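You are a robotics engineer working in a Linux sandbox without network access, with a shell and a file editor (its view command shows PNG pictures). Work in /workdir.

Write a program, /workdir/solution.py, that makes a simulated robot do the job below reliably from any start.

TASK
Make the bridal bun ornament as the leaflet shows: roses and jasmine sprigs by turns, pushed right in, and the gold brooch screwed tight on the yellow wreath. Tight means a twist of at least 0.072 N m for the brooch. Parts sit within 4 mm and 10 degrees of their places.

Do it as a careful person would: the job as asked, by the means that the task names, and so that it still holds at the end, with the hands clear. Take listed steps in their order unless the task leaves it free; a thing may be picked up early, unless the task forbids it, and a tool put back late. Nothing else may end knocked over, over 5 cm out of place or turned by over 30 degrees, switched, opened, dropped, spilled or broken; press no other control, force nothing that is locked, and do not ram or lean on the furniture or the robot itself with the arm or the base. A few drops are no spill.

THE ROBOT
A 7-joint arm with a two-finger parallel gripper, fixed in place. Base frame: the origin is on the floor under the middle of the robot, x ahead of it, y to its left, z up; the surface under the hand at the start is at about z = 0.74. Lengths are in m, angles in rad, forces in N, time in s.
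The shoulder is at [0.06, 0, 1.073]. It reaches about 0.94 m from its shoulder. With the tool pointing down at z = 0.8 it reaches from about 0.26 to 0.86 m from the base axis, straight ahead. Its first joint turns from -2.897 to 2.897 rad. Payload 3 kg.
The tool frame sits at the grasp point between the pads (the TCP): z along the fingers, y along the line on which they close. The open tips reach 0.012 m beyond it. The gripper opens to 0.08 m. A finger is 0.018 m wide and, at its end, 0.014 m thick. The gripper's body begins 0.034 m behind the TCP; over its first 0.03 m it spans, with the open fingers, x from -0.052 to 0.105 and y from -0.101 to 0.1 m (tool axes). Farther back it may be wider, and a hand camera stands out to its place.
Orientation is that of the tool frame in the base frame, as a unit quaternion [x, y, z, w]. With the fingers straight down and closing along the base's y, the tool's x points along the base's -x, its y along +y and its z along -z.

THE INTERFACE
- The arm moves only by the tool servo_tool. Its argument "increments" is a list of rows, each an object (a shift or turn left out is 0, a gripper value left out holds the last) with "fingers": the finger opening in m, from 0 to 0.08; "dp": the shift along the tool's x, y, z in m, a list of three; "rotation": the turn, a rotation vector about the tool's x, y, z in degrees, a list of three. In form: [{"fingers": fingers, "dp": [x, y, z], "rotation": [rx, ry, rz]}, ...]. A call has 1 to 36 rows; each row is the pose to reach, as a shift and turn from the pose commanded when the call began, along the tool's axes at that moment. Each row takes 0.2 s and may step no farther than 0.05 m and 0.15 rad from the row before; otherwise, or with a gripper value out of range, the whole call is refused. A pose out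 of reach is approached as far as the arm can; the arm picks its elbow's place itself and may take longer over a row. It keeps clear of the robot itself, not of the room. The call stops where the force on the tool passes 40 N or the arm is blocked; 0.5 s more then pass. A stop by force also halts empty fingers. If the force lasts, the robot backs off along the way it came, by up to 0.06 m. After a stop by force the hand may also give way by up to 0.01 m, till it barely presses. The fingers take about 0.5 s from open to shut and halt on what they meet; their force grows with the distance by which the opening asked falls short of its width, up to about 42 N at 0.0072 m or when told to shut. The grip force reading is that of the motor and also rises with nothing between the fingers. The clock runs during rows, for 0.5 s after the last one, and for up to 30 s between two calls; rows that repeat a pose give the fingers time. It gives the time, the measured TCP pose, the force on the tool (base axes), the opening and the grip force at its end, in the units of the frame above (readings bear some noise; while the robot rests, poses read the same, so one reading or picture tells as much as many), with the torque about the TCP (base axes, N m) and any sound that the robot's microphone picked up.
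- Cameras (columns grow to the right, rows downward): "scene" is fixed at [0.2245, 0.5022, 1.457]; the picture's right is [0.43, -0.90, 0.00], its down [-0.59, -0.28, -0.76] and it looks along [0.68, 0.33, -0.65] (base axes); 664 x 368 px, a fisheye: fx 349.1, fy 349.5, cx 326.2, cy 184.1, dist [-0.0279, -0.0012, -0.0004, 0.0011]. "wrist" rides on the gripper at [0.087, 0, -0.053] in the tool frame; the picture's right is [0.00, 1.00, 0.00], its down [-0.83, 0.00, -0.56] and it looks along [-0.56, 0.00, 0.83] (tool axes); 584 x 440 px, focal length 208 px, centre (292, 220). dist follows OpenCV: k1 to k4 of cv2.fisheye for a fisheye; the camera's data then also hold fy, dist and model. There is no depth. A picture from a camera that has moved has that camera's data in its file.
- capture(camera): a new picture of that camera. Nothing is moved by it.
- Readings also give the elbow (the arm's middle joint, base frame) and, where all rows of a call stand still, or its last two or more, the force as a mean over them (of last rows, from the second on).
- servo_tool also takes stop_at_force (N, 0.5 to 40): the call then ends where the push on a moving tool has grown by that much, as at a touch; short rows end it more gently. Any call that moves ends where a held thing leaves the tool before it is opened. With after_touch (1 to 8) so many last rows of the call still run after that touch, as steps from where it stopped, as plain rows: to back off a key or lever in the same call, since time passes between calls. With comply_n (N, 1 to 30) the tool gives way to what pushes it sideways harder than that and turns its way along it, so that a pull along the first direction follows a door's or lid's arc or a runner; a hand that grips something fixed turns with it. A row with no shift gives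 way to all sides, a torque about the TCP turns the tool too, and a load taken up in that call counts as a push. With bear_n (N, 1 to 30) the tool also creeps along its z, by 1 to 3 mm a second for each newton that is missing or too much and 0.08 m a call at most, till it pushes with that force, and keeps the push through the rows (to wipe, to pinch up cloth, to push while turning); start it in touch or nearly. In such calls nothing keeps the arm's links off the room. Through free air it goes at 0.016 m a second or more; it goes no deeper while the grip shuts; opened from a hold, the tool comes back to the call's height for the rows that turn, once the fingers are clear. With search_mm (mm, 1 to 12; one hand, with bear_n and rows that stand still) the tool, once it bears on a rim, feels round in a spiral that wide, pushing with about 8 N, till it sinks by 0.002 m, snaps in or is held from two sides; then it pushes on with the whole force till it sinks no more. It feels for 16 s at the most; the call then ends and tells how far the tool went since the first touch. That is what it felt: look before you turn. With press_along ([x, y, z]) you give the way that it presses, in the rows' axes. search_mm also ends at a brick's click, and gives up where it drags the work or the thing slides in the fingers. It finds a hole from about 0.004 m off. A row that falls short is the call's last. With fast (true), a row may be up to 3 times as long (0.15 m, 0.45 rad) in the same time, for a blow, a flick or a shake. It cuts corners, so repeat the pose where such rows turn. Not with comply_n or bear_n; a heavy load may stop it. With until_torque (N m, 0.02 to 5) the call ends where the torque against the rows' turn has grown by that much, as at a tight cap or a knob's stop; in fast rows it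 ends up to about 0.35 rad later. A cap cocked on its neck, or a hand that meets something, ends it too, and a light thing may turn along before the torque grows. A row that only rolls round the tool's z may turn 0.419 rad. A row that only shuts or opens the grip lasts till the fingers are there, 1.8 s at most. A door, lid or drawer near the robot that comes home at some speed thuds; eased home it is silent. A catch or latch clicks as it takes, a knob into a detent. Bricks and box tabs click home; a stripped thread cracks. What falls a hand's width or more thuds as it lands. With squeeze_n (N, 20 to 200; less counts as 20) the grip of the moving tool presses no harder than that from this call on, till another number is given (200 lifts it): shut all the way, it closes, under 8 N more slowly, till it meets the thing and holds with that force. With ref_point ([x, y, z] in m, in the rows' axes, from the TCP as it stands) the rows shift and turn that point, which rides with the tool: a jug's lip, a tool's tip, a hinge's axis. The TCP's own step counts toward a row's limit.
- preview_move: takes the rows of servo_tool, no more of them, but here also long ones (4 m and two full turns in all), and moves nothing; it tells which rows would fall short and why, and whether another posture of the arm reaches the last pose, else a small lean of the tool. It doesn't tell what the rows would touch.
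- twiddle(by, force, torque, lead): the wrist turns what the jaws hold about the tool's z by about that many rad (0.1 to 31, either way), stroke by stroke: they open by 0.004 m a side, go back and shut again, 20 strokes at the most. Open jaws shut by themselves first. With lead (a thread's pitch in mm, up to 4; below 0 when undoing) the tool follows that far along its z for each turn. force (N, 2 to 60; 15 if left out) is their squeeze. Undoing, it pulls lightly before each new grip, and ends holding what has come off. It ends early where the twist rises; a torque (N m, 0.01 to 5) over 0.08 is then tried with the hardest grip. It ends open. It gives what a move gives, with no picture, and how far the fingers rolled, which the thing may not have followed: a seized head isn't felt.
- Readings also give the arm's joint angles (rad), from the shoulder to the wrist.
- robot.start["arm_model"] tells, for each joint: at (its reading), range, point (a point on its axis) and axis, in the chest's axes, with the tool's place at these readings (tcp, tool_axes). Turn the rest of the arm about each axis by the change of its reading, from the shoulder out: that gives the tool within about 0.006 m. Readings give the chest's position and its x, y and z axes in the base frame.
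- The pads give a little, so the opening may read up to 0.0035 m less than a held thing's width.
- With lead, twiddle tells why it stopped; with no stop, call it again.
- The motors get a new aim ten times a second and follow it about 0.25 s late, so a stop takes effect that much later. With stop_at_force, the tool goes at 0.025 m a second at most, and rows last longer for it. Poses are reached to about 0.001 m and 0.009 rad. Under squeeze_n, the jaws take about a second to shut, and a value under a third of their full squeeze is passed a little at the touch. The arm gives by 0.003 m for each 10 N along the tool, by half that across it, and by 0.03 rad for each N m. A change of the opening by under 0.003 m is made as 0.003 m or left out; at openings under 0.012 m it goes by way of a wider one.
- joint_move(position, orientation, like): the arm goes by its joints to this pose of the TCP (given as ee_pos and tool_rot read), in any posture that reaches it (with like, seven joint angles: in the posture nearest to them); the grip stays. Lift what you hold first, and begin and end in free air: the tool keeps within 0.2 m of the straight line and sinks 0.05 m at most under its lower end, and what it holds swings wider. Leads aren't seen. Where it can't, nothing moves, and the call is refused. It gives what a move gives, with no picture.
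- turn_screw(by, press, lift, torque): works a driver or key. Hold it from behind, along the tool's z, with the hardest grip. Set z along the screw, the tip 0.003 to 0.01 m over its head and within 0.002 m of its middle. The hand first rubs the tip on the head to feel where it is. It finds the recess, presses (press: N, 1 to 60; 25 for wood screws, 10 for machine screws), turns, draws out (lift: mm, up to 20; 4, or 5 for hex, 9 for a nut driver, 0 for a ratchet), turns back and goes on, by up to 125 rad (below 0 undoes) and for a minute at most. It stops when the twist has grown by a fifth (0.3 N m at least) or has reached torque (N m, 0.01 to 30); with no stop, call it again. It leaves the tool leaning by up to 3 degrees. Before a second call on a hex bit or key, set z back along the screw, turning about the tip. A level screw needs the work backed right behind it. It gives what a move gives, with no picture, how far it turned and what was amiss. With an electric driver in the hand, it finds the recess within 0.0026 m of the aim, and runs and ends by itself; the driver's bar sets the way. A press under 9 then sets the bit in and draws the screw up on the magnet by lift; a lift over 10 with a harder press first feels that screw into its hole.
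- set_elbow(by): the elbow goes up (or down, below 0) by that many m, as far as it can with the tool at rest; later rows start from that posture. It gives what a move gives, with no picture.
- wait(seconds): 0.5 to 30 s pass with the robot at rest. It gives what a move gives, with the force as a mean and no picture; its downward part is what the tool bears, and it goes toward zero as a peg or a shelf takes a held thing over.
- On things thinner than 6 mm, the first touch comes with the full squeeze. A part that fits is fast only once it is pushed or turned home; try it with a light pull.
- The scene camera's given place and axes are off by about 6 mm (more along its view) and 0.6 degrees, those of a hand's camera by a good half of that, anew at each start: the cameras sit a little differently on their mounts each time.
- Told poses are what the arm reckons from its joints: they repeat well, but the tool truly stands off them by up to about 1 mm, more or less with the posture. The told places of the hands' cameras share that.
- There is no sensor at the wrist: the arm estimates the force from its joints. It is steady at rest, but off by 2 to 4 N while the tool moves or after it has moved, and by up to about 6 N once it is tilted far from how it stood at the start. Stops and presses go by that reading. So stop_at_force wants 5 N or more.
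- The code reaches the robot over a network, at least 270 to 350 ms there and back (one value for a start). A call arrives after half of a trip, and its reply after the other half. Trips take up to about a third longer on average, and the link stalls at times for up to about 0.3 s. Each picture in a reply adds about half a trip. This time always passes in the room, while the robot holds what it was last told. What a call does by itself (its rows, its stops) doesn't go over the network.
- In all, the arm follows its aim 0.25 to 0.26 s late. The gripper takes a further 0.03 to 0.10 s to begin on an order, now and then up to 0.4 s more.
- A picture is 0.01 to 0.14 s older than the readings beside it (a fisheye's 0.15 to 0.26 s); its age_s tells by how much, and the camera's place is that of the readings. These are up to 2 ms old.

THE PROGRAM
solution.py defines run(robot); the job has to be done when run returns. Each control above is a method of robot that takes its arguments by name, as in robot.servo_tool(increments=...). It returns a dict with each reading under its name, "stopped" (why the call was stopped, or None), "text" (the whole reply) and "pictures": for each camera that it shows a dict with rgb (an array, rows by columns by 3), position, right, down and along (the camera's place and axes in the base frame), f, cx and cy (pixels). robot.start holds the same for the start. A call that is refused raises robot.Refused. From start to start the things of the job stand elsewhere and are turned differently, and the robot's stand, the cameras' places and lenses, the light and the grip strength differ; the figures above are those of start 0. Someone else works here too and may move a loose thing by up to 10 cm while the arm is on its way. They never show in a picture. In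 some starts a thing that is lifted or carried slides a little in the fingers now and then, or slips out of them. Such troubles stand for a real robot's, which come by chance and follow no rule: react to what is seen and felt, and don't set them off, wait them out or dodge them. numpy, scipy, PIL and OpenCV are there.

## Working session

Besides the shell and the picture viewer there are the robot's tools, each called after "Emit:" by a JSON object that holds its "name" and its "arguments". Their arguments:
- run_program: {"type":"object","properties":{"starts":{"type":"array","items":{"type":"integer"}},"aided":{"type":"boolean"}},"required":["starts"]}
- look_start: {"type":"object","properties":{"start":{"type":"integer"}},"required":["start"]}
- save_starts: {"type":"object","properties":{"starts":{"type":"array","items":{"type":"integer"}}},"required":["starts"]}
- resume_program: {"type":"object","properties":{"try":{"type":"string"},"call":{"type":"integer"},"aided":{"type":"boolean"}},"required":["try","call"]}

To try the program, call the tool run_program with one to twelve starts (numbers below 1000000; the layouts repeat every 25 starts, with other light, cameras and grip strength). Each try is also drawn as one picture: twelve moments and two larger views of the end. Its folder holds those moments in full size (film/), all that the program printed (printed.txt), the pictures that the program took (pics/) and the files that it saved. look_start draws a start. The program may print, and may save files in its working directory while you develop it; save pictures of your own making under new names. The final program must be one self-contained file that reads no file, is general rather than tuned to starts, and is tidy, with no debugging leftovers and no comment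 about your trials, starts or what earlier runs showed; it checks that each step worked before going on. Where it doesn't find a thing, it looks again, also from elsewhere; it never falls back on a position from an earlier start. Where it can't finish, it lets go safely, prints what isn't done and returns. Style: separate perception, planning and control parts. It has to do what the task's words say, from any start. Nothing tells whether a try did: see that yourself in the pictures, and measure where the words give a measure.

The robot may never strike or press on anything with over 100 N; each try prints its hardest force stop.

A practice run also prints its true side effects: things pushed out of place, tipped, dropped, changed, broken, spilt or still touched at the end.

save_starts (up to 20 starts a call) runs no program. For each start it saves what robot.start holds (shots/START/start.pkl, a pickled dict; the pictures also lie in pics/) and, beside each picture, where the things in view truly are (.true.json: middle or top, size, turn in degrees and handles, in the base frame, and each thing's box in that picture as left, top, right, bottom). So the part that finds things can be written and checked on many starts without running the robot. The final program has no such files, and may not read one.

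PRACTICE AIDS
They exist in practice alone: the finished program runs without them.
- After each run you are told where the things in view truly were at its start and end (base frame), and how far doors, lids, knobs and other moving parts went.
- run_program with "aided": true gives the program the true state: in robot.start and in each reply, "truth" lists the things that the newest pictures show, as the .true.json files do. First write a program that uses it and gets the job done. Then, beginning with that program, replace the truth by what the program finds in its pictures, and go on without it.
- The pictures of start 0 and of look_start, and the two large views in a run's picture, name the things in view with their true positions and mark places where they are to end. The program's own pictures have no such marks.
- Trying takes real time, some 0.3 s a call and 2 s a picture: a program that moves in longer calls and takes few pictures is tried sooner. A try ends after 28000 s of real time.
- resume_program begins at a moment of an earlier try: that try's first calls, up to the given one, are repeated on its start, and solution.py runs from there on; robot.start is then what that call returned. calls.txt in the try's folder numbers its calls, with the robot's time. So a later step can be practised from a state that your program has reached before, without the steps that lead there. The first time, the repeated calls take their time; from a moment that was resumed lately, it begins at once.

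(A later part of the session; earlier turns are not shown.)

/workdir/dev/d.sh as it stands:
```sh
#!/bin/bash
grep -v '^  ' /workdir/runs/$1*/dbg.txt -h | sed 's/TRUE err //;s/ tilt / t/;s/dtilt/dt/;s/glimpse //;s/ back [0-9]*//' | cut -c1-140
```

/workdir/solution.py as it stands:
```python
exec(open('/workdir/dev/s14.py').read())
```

```bash
cd /workdir; for r in 28 45; do grep -A9 'TAKE wreath' runs/034_start$r/dbg.txt | sed 's/stopped in row \([0-9]*\): the held thing.*/LEFT\1/' | grep -v 'view\|glimpse' | cut -c1-110|head -22; done; sed -n '/TAKE brooch/,$p' runs/034_start45/dbg.txt | grep -v '^  view\|inspect w\|tour w\|sight_bun w' | cut -c1-150 | head -60
```

```text
1094s v143 TAKE wreath [-275,0,21] tilt 0 a-20d4 c0.8 lean 20 TRUE err [0.6,-0.2,-0.6] dtilt 0 (0)
  1098.8 take w70.4/0.0 F[1,1,-1] err [0.2,-1.1,-0.4] 0.5    
  1100.2 take w47.0/2.4 F[1,1,0]  LEFT1
  1102.2 take w48.6/0.0 F[1,0,-1] err [0.1,0.1,0.3] 0.2    
  1103.5 check_hold w48.6/0.1 F[1,0,-1]     
  1104.8 check_hold w48.6/0.0 F[1,0,-1]     
  1106.3 check_hold w48.6/0.0 F[1,0,-1]     
--
1116s v147 TAKE wreath [-275,1,21] tilt 0 a-20d4 c0.9 lean 20 TRUE err [-0.0,0.2,-0.2] dtilt 0 (0)
  1121.2 take w69.8/0.1 F[1,0,-1] err [-0.5,-0.1,-0.2] 0.3    
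  1122.4 take w49.3/1.7 F[1,1,-1]     
  1123.4 take w49.0/1.1 F[1,1,-2] err [13.4,-0.2,-37.0] 0.3 LEFT1
  1125.2 take w49.0/1.0 F[1,1,-1] err [0.5,-0.0,-0.6] 0.3    
  1128.8 sight_bun w49.0/1.4 F[-1,1,0] err [-1.5,1.0,0.2] 0.5    
  1131.2 sight_bun w49.0/1.4 F[-1,1,0] err [1.0,-0.4,-0.9] 0.3    
933s v118 TAKE wreath [-275,0,21] tilt 0 a-20d4 c0.6 lean 20 TRUE err [0.2,0.1,-0.8] dtilt 0 (0)
  937.9 take w69.9/0.0 F[-1,-1,0] err [-0.5,0.4,-0.3] 0.1    
  939.1 take w50.1/3.2 F[-2,-1,0]     
  941.1 take w49.5/1.0 F[-2,-1,-1] err [0.4,-0.3,-0.2] 0.1    
  944.6 sight_bun w48.5/0.0 F[-2,0,-1] err [7.7,3.1,-3.2] 3.3 LEFT13
  945.9 check_hold w48.5/0.0 F[-2,0,-1] err [7.7,3.2,-3.2] 3.4    
  947.2 check_hold w48.5/0.0 F[-2,0,-1] err [7.7,3.2,-3.2] 3.4    
  948.5 check_hold w48.5/0.0 F[-2,0,-1] err [7.7,3.2,-3.2] 3.4    
--
995s v128 TAKE wreath [-125,39,11] tilt 0 a-0d4 c1.9 lean 0 TRUE err [-0.5,0.7,-0.7] dtilt -180 (180)
  999.7 take w69.7/0.1 F[0,1,0] err [-0.0,-0.1,0.1] 0.2    
  1000.9 take w49.7/2.6 F[0,0,0]     
  1001.8 take w49.0/0.9 F[-1,1,-1] err [-0.2,0.1,-34.7] 0.2 LEFT2
  1003.7 take w49.0/1.3 F[-2,0,-1] err [0.2,0.0,0.2] 0.2    
  1006.2 sight_bun w49.0/0.8 F[-2,0,0] err [-0.6,0.0,-0.9] 0.4    
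  1008.5 sight_bun w49.0/1.0 F[-2,-1,0] err [-0.0,-0.2,0.6] 0.2    
1036s v137 TAKE brooch [270,0,27] tilt 0 a-0d2 c0.1 lean 0 TRUE err [0.0,-0.2,-0.1] dtilt 0 (0)
 glimpse 137 hover ok  d[-0.2,0.0,0.0] a0d47>a0d47 TRUE err [0.2,0.0,0.1] dtilt 0 (0)
  1041.5 take w45.1/0.0 F[-2,0,-1] err [-0.8,0.1,-0.5] 0.3    
  1042.9 take w30.6/20.0 F[-2,0,-1]     
  1044.9 take w30.6/19.5 F[-2,0,-2] err [0.5,-0.5,-0.5] 0.4    
 bun 2 ('[0.0,0.2,-0.0]', 0.0)
  1052.1 fit w30.4/19.1 F[-2,0,-1] err [0.3,0.1,-0.9] 0.3    
1052s v140 FIT brooch tilt 0 c0.1 lean 0 back 31
 glimpse 140 held NONE  TRUE err [-0.6,-0.3,0.7] dtilt -1 (1)
1052s v141 SETBACK the brooch has slid in the fingers
  1056.0 lay_down w30.4/18.8 F[-2,-1,0] err [0.7,0.8,-0.1] 0.1    
1056s v141 LAY_DOWN [275,75,21] tilt 0 c0.0 lean 0 back 45
  1059.8 lay_down w30.4/18.6 F[-1,-1,-1] err [-0.1,0.1,-0.2] 0.1    
  1061.0 let_go w43.5/0.1 F[-1,0,-1]     
  1063.0 let_go w43.5/0.1 F[-2,0,-1] err [0.0,-0.4,-0.4] 0.1    
  1071.3 take w45.1/0.0 F[-2,0,-2]     
  1072.9 take w45.1/0.1 F[-2,0,0] err [-0.8,0.2,0.0] 0.1    
1073s v143 TAKE brooch [272,73,16] tilt 0 a-0d2 c0.1 lean 0 TRUE err [0.8,0.7,-0.5] dtilt 0 (0)
 glimpse 143 hover ok  d[-0.3,-0.1,-0.0] a-0d47>a-0d47 TRUE err [-1.0,-0.3,0.5] dtilt 0 (0)
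  1077.9 take w45.1/0.0 F[-2,0,0] err [0.7,0.2,0.3] 0.1    
  1079.1 take w30.8/19.6 F[-2,0,0]     
  1081.1 take w30.8/19.4 F[-2,-1,0] err [0.0,0.1,-0.5] 0.3    
 bun 2 ('[-0.2,-0.2,0.0]', -0.0)
  1088.1 fit w30.8/19.8 F[-2,0,0] err [-0.6,-0.5,0.2] 0.5    
1088s v146 FIT brooch tilt 0 c0.1 lean 0 back 31
 glimpse 146 held ok  d[-1.0,-0.3,-0.0] a-0d2>a-0d2 TRUE err [-0.3,0.2,0.6] dtilt 0 (0)
  1090.5 bring_home w30.8/19.3 F[-2,-1,0] err [0.8,0.4,0.4] 0.1    
  1092.7 bring_home w30.6/19.3 F[-2,0,1] err [-0.1,-0.4,0.8] 0.2    
 glimpse 147 held ok  d[-0.1,-0.1,0.0] a-0d2>a-0d2 TRUE err [-0.8,-0.0,1.0] dtilt 0 (0)
  1153.4 screw_tight w47.6/0.1 F[-2,0,-2]    14.992 
  1211.1 screw_tight w47.6/0.1 F[-2,0,-1]    14.992 
  1269.3 screw_tight w47.4/0.1 F[-1,0,-1]  the twist at the wrist rose to the torque asked for  10.123 
  1281.1 screw_tight w47.6/0.1 F[-3,-1,0]  the twist at the wrist rose to the torque asked for  0.017 
  1282.2 let_go w47.6/0.0 F[-3,-1,0]     
  1289.8 let_go w47.6/0.0 F[-2,0,-1] err [-1.7,0.7,-12.3] 24.9    
  1294.2 let_go w47.6/0.1 F[-2,0,0] err [-0.7,-0.1,0.1] 0.3    
 bun 2 False
1298s v150 SETBACK the bun is not where it was
  1315.9 raise_elbow w80.0/0.0 F[-2,-1,0]     
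 bun 6 ('[8.1,-6.5,0.0]', -0.0)
 bun 2 ('[-0.0,-0.3,0.0]', -0.0)
 bun 2 ('[-1.4,4.4,-0.0]', 0.3)
1343s v160 SEATS 6:-0.6 4:-0.8 2:-0.2 9:-0.2 1:0.4 7:0.3 3:0.4 5:0.4 wreath:0.0 brooch:-0.9 GONE {8}
1372s v168 SURVEY missing 1
  1399.4 overlook w80.0/0.2 F[-2,-1,-1] err [0.5,0.3,0.4] 0.3    
1399s v169 END real 2017 cpu 186 taken 10 tight True
```

```bash
cd /workdir; tail -n +12 runs/024_start1/printed.txt | cut -c1-150; echo; grep -v joints runs/023_start1/printed.txt | cut -c1-150; echo; sed 's/{.*}//' runs/022_start1/printed.txt | cut -c1-150; sed -n '/TAKE brooch/,$p' runs/034_start27/dbg.txt | grep -v '^  view\|inspect w\|tour w\|sight_bun w\|take w\|let_go' | cut -c1-130 | head -40;  sed -n '/TAKE brooch/,$p' runs/034_start36/dbg.txt | grep  'screw\| bun\|SE' | cut -c1-130 | head
```

```text
[-0.14, 0.02, 0.02, 0.09, 0.1] 0.02 F12 yaw 56 w 30.9 br 48.0 bun -51.0 rel 99.0 0.835
[0.05, -0.04, 0.23, 0.05, -0.05] 0.05 F12 yaw 41 w 30.9 br 33.0 bun -51.0 rel 84.0 0.835
[0.01, -0.08, 0.08, -0.05, 0.04] -0.00 F11 yaw 26 w 30.9 br 19.0 bun -51.0 rel 70.0 0.835
[0.09, 0.01, -0.05, 0.04, -0.05] 0.01 F11 yaw 11 w 30.9 br 3.0 bun -51.0 rel 54.0 0.835
[0.06, -0.04, 0.0, 0.07, 0.01] 0.02 F13 yaw -4 w 30.9 br -12.0 bun -51.0 rel 39.0 0.835
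[-0.04, 0.06, 0.05, 0.15, 0.05] 0.05 F12 yaw -19 w 30.9 br -27.0 bun -51.0 rel 24.0 0.835
[-0.13, 0.03, -0.01, -0.08, -0.01] -0.04 F12 yaw -34 w 30.9 br -42.0 bun -51.0 rel 9.0 0.835
[-0.08, -0.21, 0.07, -0.09, -0.15] -0.09 F12 yaw -49 w 30.9 br -57.0 bun -51.0 rel 354.0 0.835
[0.08, 0.06, 0.0, -0.05, -0.02] 0.01 F12 yaw -64 w 30.9 br -73.0 bun -51.0 rel 338.0 0.835
[0.07, -0.1, -0.12, -0.03, 0.05] -0.03 F12 yaw -79 w 30.9 br -88.0 bun -51.0 rel 323.0 0.835
[0.08, -0.05, -0.07, 0.04, -0.06] -0.01 F12 yaw -94 w 30.9 br -103.0 bun -51.0 rel 308.0 0.835
{'out of reach, approached as far as the arm can': 'row 1 (row 1: joint 7 at its end (1 is at the shoulder); short by 0.0 m and 0.0 rad)'}
{'out of reach, approached as far as the arm can': 'row 1 (row 1: joint 7 at its end (1 is at the shoulder); short by 0.0 m and 0.017 rad)'}
[0.0, 0.01, -0.01, -0.05, -0.02] -0.01 F11 yaw -103 w 30.9 br -113.0 bun -51.0 rel 298.0 0.835
{'out of reach, approached as far as the arm can': 'row 1 (row 1: joint 7 at its end (1 is at the shoulder); short by 0.0 m and 0.017 rad)'}
{'out of reach, approached as far as the arm can': 'row 1 (row 1: joint 7 at its end (1 is at the shoulder); short by 0.0 m and 0.017 rad)'}
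{'out of reach, approached as far as the arm can': 'row 1 (row 1: joint 7 at its end (1 is at the shoulder); short by 0.0 m and 0.017 rad)'}
{'out of reach, approached as far as the arm can': 'row 1 (row 1: joint 7 at its end (1 is at the shoulder); short by 0.0 m and 0.017 rad)'}
{'out of reach, approached as far as the arm can': 'row 1 (row 1: joint 7 at its end (1 is at the shoulder); short by 0.0 m and 0.017 rad)'}
[-0.03, -0.05, -0.04, -0.04, -0.03] -0.04 F12 yaw -103 w 30.9 br -113.0 bun -51.0 rel 298.0 0.836
open yaw -103 w 44.9 br -112.0 bun -51.0 rel 299.0 0.836

start yaw -55 tcp [ 1.8 -1.3 92.9] T 0.08 w 48.3 0.0 [('brooch', -145.0), ('bun pad', -51.0), ('crown wreath', -51.0)]  None
tw yaw -39 w 48.3 br -129.0 bun -51.0 rel 282.0 0.836
grip yaw -124 w 31.3 br -129.0 bun -51.0 rel 282.0 0.836
[0.09, 0.18, 0.14, 0.06, 0.05] yaw -139 w 31.3 br -144.0 bun -51.0 rel 267.0 0.836
[0.03, 0.12, 0.07, 0.06, 0.02] yaw -154 w 31.3 br -159.0 bun -51.0 rel 252.0 0.836
[0.0, -0.05, 0.14, -0.04, 0.04] yaw -169 w 31.3 br -174.0 bun -51.0 rel 237.0 0.836
[0.08, 0.05, -0.17, 0.08, -0.04] yaw 176 w 31.3 br 171.0 bun -51.0 rel 222.0 0.836
[0.03, -0.01, 0.02, 0.11, 0.1] yaw 161 w 31.3 br 156.0 bun -51.0 rel 207.0 0.836
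[-0.15, -0.04, 0.09, 0.07, 0.05] yaw 146 w 31.3 br 141.0 bun -51.0 rel 192.0 0.836
[-0.02, 0.11, 0.02, 0.09, 0.02] yaw 131 w 30.9 br 126.0 bun -56.0 rel 182.0 0.836
[0.09, 0.18, -0.09, -0.16, -0.02] yaw 116 w 30.9 br 111.0 bun -70.0 rel 181.0 0.836
[0.04, 0.06, -0.03, 0.08, 0.2] yaw 101 w 30.9 br 96.0 bun -82.0 rel 178.0 0.836
[-0.14, -0.02, 0.11, 0.09, -0.06] yaw 86 w 30.9 br 81.0 bun -96.0 rel 177.0 0.836
[0.14, 0.14, 0.13, -0.01, -0.09] yaw 71 w 30.9 br 66.0 bun -110.0 rel 176.0 0.836
[0.11, 0.01, 0.04, -0.04, -0.03] yaw 56 w 31.3 br 52.0 bun -123.0 rel 175.0 0.836
[0.05, 0.19, 0.1, -0.01, 0.08] yaw 41 w 31.3 br 37.0 bun -137.0 rel 174.0 0.836
[0.16, -0.06, -0.02, 0.04, 0.06] yaw 26 w 31.3 br 22.0 bun -151.0 rel 173.0 0.836
open yaw 26 w 45.2 br 22.0 bun -151.0 rel 173.0 0.836

start yaw -55 tcp [ 1.8 -1.3 92.9] T 0.08 w 48.3 0.0 [('brooch', -145.0), ('bun pad', -51.0), ('crown wreath', -51.0)]  None
tw yaw -68 tcp [ 2.8 -2.7 91.7] T 0.12 w 48.3 0.1 [('brooch', -157.0), ('bun pad', -54.0), ('crown wreath', -54.0)]  6.493
grip 0.066+-0.011 yaw -68 tcp [ 2.9 -2.6 91.6] T 0.07 w 31.3 21.8 [('brooch', -157.0), ('bun pad', -54.0), ('crown wreath', -54.0)]  None
-0.042+-0.006 yaw -83 tcp [ 2.8 -2.8 91.4] T -0.03 w 31.3 21.8 [('brooch', -172.0), ('bun pad', -54.0), ('crown wreath', -54.0)]  None
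-0.050+-0.009 yaw -98 tcp [ 2.4 -2.9 91.4] T -0.08 w 31.3 21.6 [('brooch', 173.0), ('bun pad', -54.0), ('crown wreath', -54.0)]  None
0.120+-0.007 yaw -104 tcp [ 3.  -2.6 91.5] T 0.11 w 31.3 21.8 [('brooch', 167.0), ('bun pad', -50.0), ('crown wreath', -50.0)]  None
0.107+-0.007 yaw -104 tcp [ 2.9 -2.6 91.5] T 0.11 w 31.3 22.3 [('brooch', 167.0), ('bun pad', -50.0), ('crown wreath', -50.0)]  None
0.106+-0.006 yaw -104 tcp [ 2.9 -2.6 91.5] T 0.11 w 31.3 22.5 [('brooch', 167.0), ('bun pad', -50.0), ('crown wreath', -50.0)]  None
0.102+-0.005 yaw -104 tcp [ 2.9 -2.6 91.5] T 0.1 w 31.3 22.1 [('brooch', 167.0), ('bun pad', -50.0), ('crown wreath', -50.0)]  None
0.092+-0.004 yaw -104 tcp [ 2.9 -2.6 91.5] T 0.1 w 31.3 22.6 [('brooch', 167.0), ('bun pad', -50.0), ('crown wreath', -50.0)]  None
0.092+-0.006 yaw -104 tcp [ 2.9 -2.6 91.5] T 0.09 w 31.3 21.7 [('brooch', 167.0), ('bun pad', -50.0), ('crown wreath', -50.0)]  None
0.091+-0.007 yaw -104 tcp [ 2.9 -2.6 91.5] T 0.09 w 31.3 21.8 [('brooch', 167.0), ('bun pad', -50.0), ('crown wreath', -50.0)]  None
0.084+-0.006 yaw -104 tcp [ 2.9 -2.6 91.5] T 0.08 w 31.3 21.5 [('brooch', 167.0), ('bun pad', -50.0), ('crown wreath', -50.0)]  None
0.096+-0.005 yaw -104 tcp [ 2.9 -2.6 91.6] T 0.08 w 31.3 22.3 [('brooch', 167.0), ('bun pad', -50.0), ('crown wreath', -50.0)]  None
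0.099+-0.004 yaw -104 tcp [ 2.9 -2.6 91.6] T 0.1 w 31.3 22.3 [('brooch', 167.0), ('bun pad', -50.0), ('crown wreath', -50.0)]  None
0.095+-0.005 yaw -104 tcp [ 2.9 -2.6 91.6] T 0.1 w 31.3 21.6 [('brooch', 167.0), ('bun pad', -50.0), ('crown wreath', -50.0)]  None
0.092+-0.005 yaw -104 tcp [ 2.9 -2.6 91.6] T 0.09 w 31.3 21.5 [('brooch', 167.0), ('bun pad', -50.0), ('crown wreath', -50.0)]  None
open -0.138+-0.007 yaw -104 tcp [ 3.1 -2.5 92. ] T -0.14 w 45.6 0.1 [('brooch', 167.0), ('bun pad', -50.0), ('crown wreath', -50.0)]  None
1186s v150 TAKE brooch [270,0,26] tilt 0 a-0d2 c0.2 lean 0 TRUE err [0.8,-0.0,-1.2] dtilt 0 (0)
 glimpse 150 hover ok  d[-0.8,0.4,0.0] a0d47>a0d47 TRUE err [0.6,-0.4,1.2] dtilt 0 (0)
 bun 2 False
1200s v153 SETBACK the bun is not where it was
 bun 6 ('[0.0,0.2,0.0]', -0.0)
 bun 2 ('[-0.1,-0.3,0.0]', -0.0)
1241s v161 SEATS 2:-0.2 6:-0.9 8:-0.5 4:-0.4 0:-0.4 1:0.0 9:-0.2 7:-0.2 5:-0.5 3:1.3 wreath:-1.2 
1269s v169 SURVEY missing 0
  1296.7 lay_down w30.8/19.6 F[-2,-1,0] err [-0.1,-0.9,-1.2] 0.2    
1297s v169 LAY_DOWN [275,75,21] tilt 0 c0.0 lean 0 back 45
  1300.6 lay_down w30.8/19.5 F[-1,0,2] err [0.3,0.6,0.6] 0.3    
1314s v171 TAKE brooch [275,79,17] tilt 0 a-0d2 c0.1 lean 0 TRUE err [0.1,-0.8,-0.3] dtilt 0 (0)
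 glimpse 171 hover ok  d[-0.5,0.1,-0.0] a-0d47>a-0d47 TRUE err [0.7,0.3,0.3] dtilt 0 (0)
 bun 2 ('[0.6,0.2,0.0]', -0.0)
  1330.0 fit w30.4/20.1 F[-2,-1,1] err [0.6,0.8,-0.3] 0.1    
1330s v174 FIT brooch tilt 0 c0.1 lean 0 back 31
 glimpse 174 held ok  d[-0.1,-0.0,0.0] a0d2>a0d2 TRUE err [0.0,-0.6,0.4] dtilt 0 (0)
  1332.3 bring_home w30.4/19.3 F[0,0,1] err [0.3,-0.1,0.8] 0.1    
  1334.7 bring_home w30.4/20.0 F[-1,-1,4] err [0.1,-0.2,1.0] 0.4    
 glimpse 175 held ok  d[0.2,0.2,-0.0] a0d2>a0d2 TRUE err [-0.4,-0.1,1.1] dtilt 0 (0)
  1386.9 screw_tight w46.6/0.0 F[-1,0,-1]    14.992 
  1451.8 screw_tight w47.5/0.0 F[-2,1,0]    14.992 
  1502.0 screw_tight w47.5/0.0 F[0,0,0]  the twist at the wrist rose to the torque asked for  9.547 
  1514.1 screw_tight w47.3/0.0 F[-1,0,2]  the twist at the wrist rose to the torque asked for  0.017 
 bun 2 ('[1.0,-1.1,0.0]', -0.0)
 bun 2 ('[0.4,-0.3,0.0]', -0.0)
1540s v180 SEATS 2:-0.7 6:-1.1 8:-0.5 4:-1.1 0:-0.3 1:0.1 9:-1.0 7:7.4 5:-0.6 3:-0.4 wreath:0.0 brooch:-1.8 
  1543.3 finish w0.0/26.1 F[0,-1,0]     
  1546.0 finish w0.0/25.3 F[-1,-2,1] err [1.0,0.5,-0.5] 0.3    
1546s v180 FINISH [-14,-41,73] tilt 25 c1.0 lean 25 back 24
  1549.4 push_to w0.0/25.5 F[-3,-4,4] err [0.6,0.2,1.6] 0.2    
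  1550.5 push_to w0.0/25.7 F[-3,-3,4] err [-0.5,0.8,0.3] 0.2    
  1552.2 finish w0.0/25.8 F[-4,-1,0] err [-0.4,-1.3,-2.5] 0.3    
 bun 2 ('[-0.1,0.2,0.0]', -0.0)
 bun 2 ('[-0.3,0.0,0.0]', -0.0)
1566s v184 SEATS 2:-0.1 6:0.1 8:-0.5 4:-0.3 0:-0.3 1:0.3 9:-0.8 7:5.3 5:-0.4 3:1.2 wreath:0.0 brooch:-0.6 
  1568.2 finish w0.0/25.4 F[-1,-2,0]     
  1570.5 finish w0.0/25.0 F[0,1,0] err [-0.4,-0.0,-0.0] 0.3    
1570s v184 FINISH [-14,-41,73] tilt 25 c1.0 lean 25 back 24
  1574.1 push_to w0.0/24.5 F[-4,-7,11] err [0.3,1.0,2.3] 0.2    
 bun 2 ('[-0.1,-0.7,0.0]', -0.0)
  1134.8 screw_tight w48.2/0.1 F[3,1,1]    14.992 
  1197.5 screw_tight w48.2/0.1 F[2,1,0]    14.992 
  1235.9 screw_tight w48.2/0.0 F[1,1,-2]  the twist at the wrist rose to the torque asked for  8.029 
  1248.0 screw_tight w48.2/0.0 F[4,0,0]  the twist at the wrist rose to the torque asked for  0.017 
 bun 2 ('[4.0,-2.3,0.0]', -0.0)
1258s v143 SEATS 8:-0.9 6:-0.3 4:-0.0 2:-1.2 1:0.6 9:0.5 5:0.1 7:-0.3 3:0.7 wreath:0.0 brooch:-1.1 
```

```bash
cd /workdir; grep twiddle runs/034_start45/calls.txt; cat > dev/s15.py <<'E'
import numpy as np
from scipy.spatial.transform import Rotation
def run(robot):
    st={'r':robot.start}
    def call(c,**k):
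        r=st['r']=getattr(robot,c)(**k);return r
    def show(tag):
        r=st['r'];t=robot.capture(camera='wrist')['truth'];g=lambda n:([x for x in t if n in x['name']]+[{'yaw':np.nan,'centre':[0,0,0]}])[0]
        R=Rotation.from_quat(r['tool_rot']).as_matrix()
        ex={k:v for k,v in r.items() if k not in ('clock','ee_pos','tool_rot','force','wrist_torque','grip_width','grip_force','joint angles','elbow','stopped','text','truth','pictures','chest position','chest axes','mean force',"joints allow a turn about the tool's z of")}
        print(tag,'yaw %.1f'%np.degrees(np.arctan2(R[1,0],R[0,0])),'rel',(g('brooch')['yaw']-g('pad')['yaw'])%360,'bun',g('pad')['yaw'],'z %.1f'%(r['ee_pos'][2]*1000),'Fz',r['force'][2],'T',r['wrist_torque'][2],(r['stopped'] or '')[:40],ex or '')
    def turn(deg,step,**k):
        n=int(np.ceil(abs(deg)/step));return call('servo_tool',increments=[{'rotation':[0,0,deg*(i+1)/n]} for i in range(n)],**k)
    show('start')
    call('twiddle',by=5.5,force=15,torque=0.06,lead=1.0);show('tw')
    room=call('servo_tool',increments=[{}]).get("joints allow a turn about the tool's z of");print(room)
    turn(np.degrees(max(room[1],-5.5)+.2),20)
    call('servo_tool',increments=[{'fingers':0.028}]);call('servo_tool',increments=[{}]*3,bear_n=6);show('grip')
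    T=[t for t in (.03,.04,.05,.06,.08,.1,.12,.15,.2,.25,.3,.4) for _ in range(2)]
    for _ in range(38):
        r=turn(20,2,bear_n=6,until_torque=T[0]);show(T[0])
        if r['stopped']: T.pop(0)
        if not T or 'joint 7' in r['text']: break
    call('servo_tool',increments=[{'fingers':0.045}]);show('open')
E
echo "exec(open('/workdir/dev/s15.py').read())" > solution.py
```

```text
514 1153.4 s twiddle
515 1211.1 s twiddle
516 1269.3 s twiddle
517 1281.1 s twiddle
```

Emit:
{"name": "resume_program", "arguments": {"try": "034_start45", "call": 515, "aided": true}}

```text
start 45: the program ran to its end; ended at 1346 s after 76 calls; force stops 0; side effects: none; picture: runs/038_start45/film.png
truly, at the start (base frame, m): rose pin middle [0.719, 0.508, 0.753], turned -133.0 degrees; jasmine sprig middle [0.542, 0.466, 0.765], turned -135.0 degrees; rose pin middle [0.543, 0.681, 0.763], turned -3.0 degrees; jasmine sprig middle [0.385, 0.677, 0.765], turned 46.0 degrees; rose pin middle [0.561, 0.505, 0.765], turned -50.0 degrees; jasmine sprig middle [0.346, 0.779, 0.765], turned 12.0 degrees; rose pin middle [0.376, 0.471, 0.765], turned -138.0 degrees; jasmine sprig middle [0.452, 0.337, 0.766], turned -90.0 degrees; rose pin middle [0.233, 0.597, 0.765], turned 177.0 degrees; jasmine sprig middle [0.516, 0.33, 0.765], turned 150.0 degrees; crown wreath middle [0.248, 0.739, 0.768], turned -45.0 degrees; brooch middle [0.634, 0.354, 0.771], turned 135.0 degrees; bun pad middle [0.45, 0.552, 0.793], turned -45.0 degrees; bun board middle [0.443, 0.544, 0.759], turned -45.0 degrees
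truly, at the end (base frame, m): rose pin middle [0.498, 0.553, 0.81], turned -146.0 degrees; jasmine sprig middle [0.487, 0.58, 0.81], turned 66.0 degrees; rose pin middle [0.551, 0.686, 0.766], turned 0.0 degrees; jasmine sprig middle [0.491, 0.525, 0.81], turned 82.0 degrees; rose pin middle [0.463, 0.595, 0.81], turned -122.0 degrees; jasmine sprig middle [0.406, 0.547, 0.81], turned -20.0 degrees; rose pin middle [0.416, 0.52, 0.81], turned -81.0 degrees; jasmine sprig middle [0.435, 0.592, 0.811], turned -18.0 degrees; rose pin middle [0.412, 0.574, 0.81], turned -90.0 degrees; jasmine sprig middle [0.441, 0.505, 0.81], turned -74.0 degrees; crown wreath middle [0.452, 0.55, 0.821], turned -142.0 degrees; brooch middle [0.452, 0.55, 0.836], turned -142.0 degrees; bun pad middle [0.452, 0.55, 0.793], turned -68.0 degrees; bun board middle [0.443, 0.545, 0.759], turned -45.0 degrees; bun ornament leaflet middle [0.628, 0.77, 0.873], turned -45.0 degrees
el 53.0 bun -50.0 z 844.5 Fz 4.6 T -0.12  
0.1 yaw -137.2 rel 47.0 bun -49.0 z 844.5 Fz 0.6 T 0.06 stopped in row 4: the torque grew by the {'stopped in row 4': 'the torque grew by the amount asked; the commanded pose is now the measured one'}
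0.12 yaw -156.6 rel 28.0 bun -49.0 z 844.4 Fz 2.2 T 0.0 stopped in row 10: the torque grew by th {'stopped in row 10': 'the torque grew by the amount asked; the commanded pose is now the measured one'}
0.12 yaw -176.6 rel 8.0 bun -49.0 z 844.2 Fz 4.8 T 0.0  
0.12 yaw 169.1 rel 353.0 bun -48.0 z 844.1 Fz -1.1 T 0.16 stopped in row 9: the torque grew by the {'stopped in row 9': 'the torque grew by the amount asked; the commanded pose is now the measured one'}
0.15 yaw 149.4 rel 333.0 bun -48.0 z 844.0 Fz 6.0 T -0.01  
0.15 yaw 129.4 rel 313.0 bun -48.0 z 843.8 Fz 5.9 T -0.05  
0.15 yaw 126.0 rel 309.0 bun -48.0 z 843.8 Fz -1.1 T -0.01 stopped in row 3: the torque grew by the {'stopped in row 3': 'the torque grew by the amount asked; the commanded pose is now the measured one'}
0.15 yaw 106.4 rel 290.0 bun -48.0 z 843.7 Fz 5.0 T -0.01  
0.15 yaw 101.9 rel 286.0 bun -49.0 z 843.7 Fz 0.9 T 0.09 stopped in row 4: the torque grew by the {'stopped in row 4': 'the torque grew by the amount asked; the commanded pose is now the measured one'}
0.2 yaw 100.5 rel 286.0 bun -50.0 z 843.7 Fz 0.9 T 0.09 stopped in row 3: the torque grew by the {'stopped in row 3': 'the torque grew by the amount asked; the commanded pose is now the measured one'}
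0.2 yaw 100.0 rel 285.0 bun -50.0 z 843.7 Fz 2.1 T -0.05 stopped in row 2: the torque grew by the {'stopped in row 2': 'the torque grew by the amount asked; the commanded pose is now the measured one'}
0.25 yaw 93.6 rel 285.0 bun -55.0 z 843.3 Fz 2.7 T -0.02 stopped in row 4: the torque grew by the {'stopped in row 4': 'the torque grew by the amount asked; the commanded pose is now the measured one'}
0.25 yaw 91.0 rel 286.0 bun -58.0 z 843.1 Fz 0.3 T -0.02 stopped in row 3: the torque grew by the {'stopped in row 3': 'the torque grew by the amount asked; the commanded pose is now the measured one'}
0.3 yaw 80.0 rel 285.0 bun -68.0 z 842.9 Fz 0.5 T -0.03 stopped in row 7: the torque grew by the {'out of reach, approached as far as the arm can': 'row 7 (row 7: joint 7 at its end (1 is at the shoulder); short by 0.0 m and 0.035 rad)', 'stopped in row 7': 'the torque grew by the amount asked; the commanded pose is now the measured one'}
open yaw 80.0 rel 286.0 bun -68.0 z 842.8 Fz -0.6 T -0.09
```

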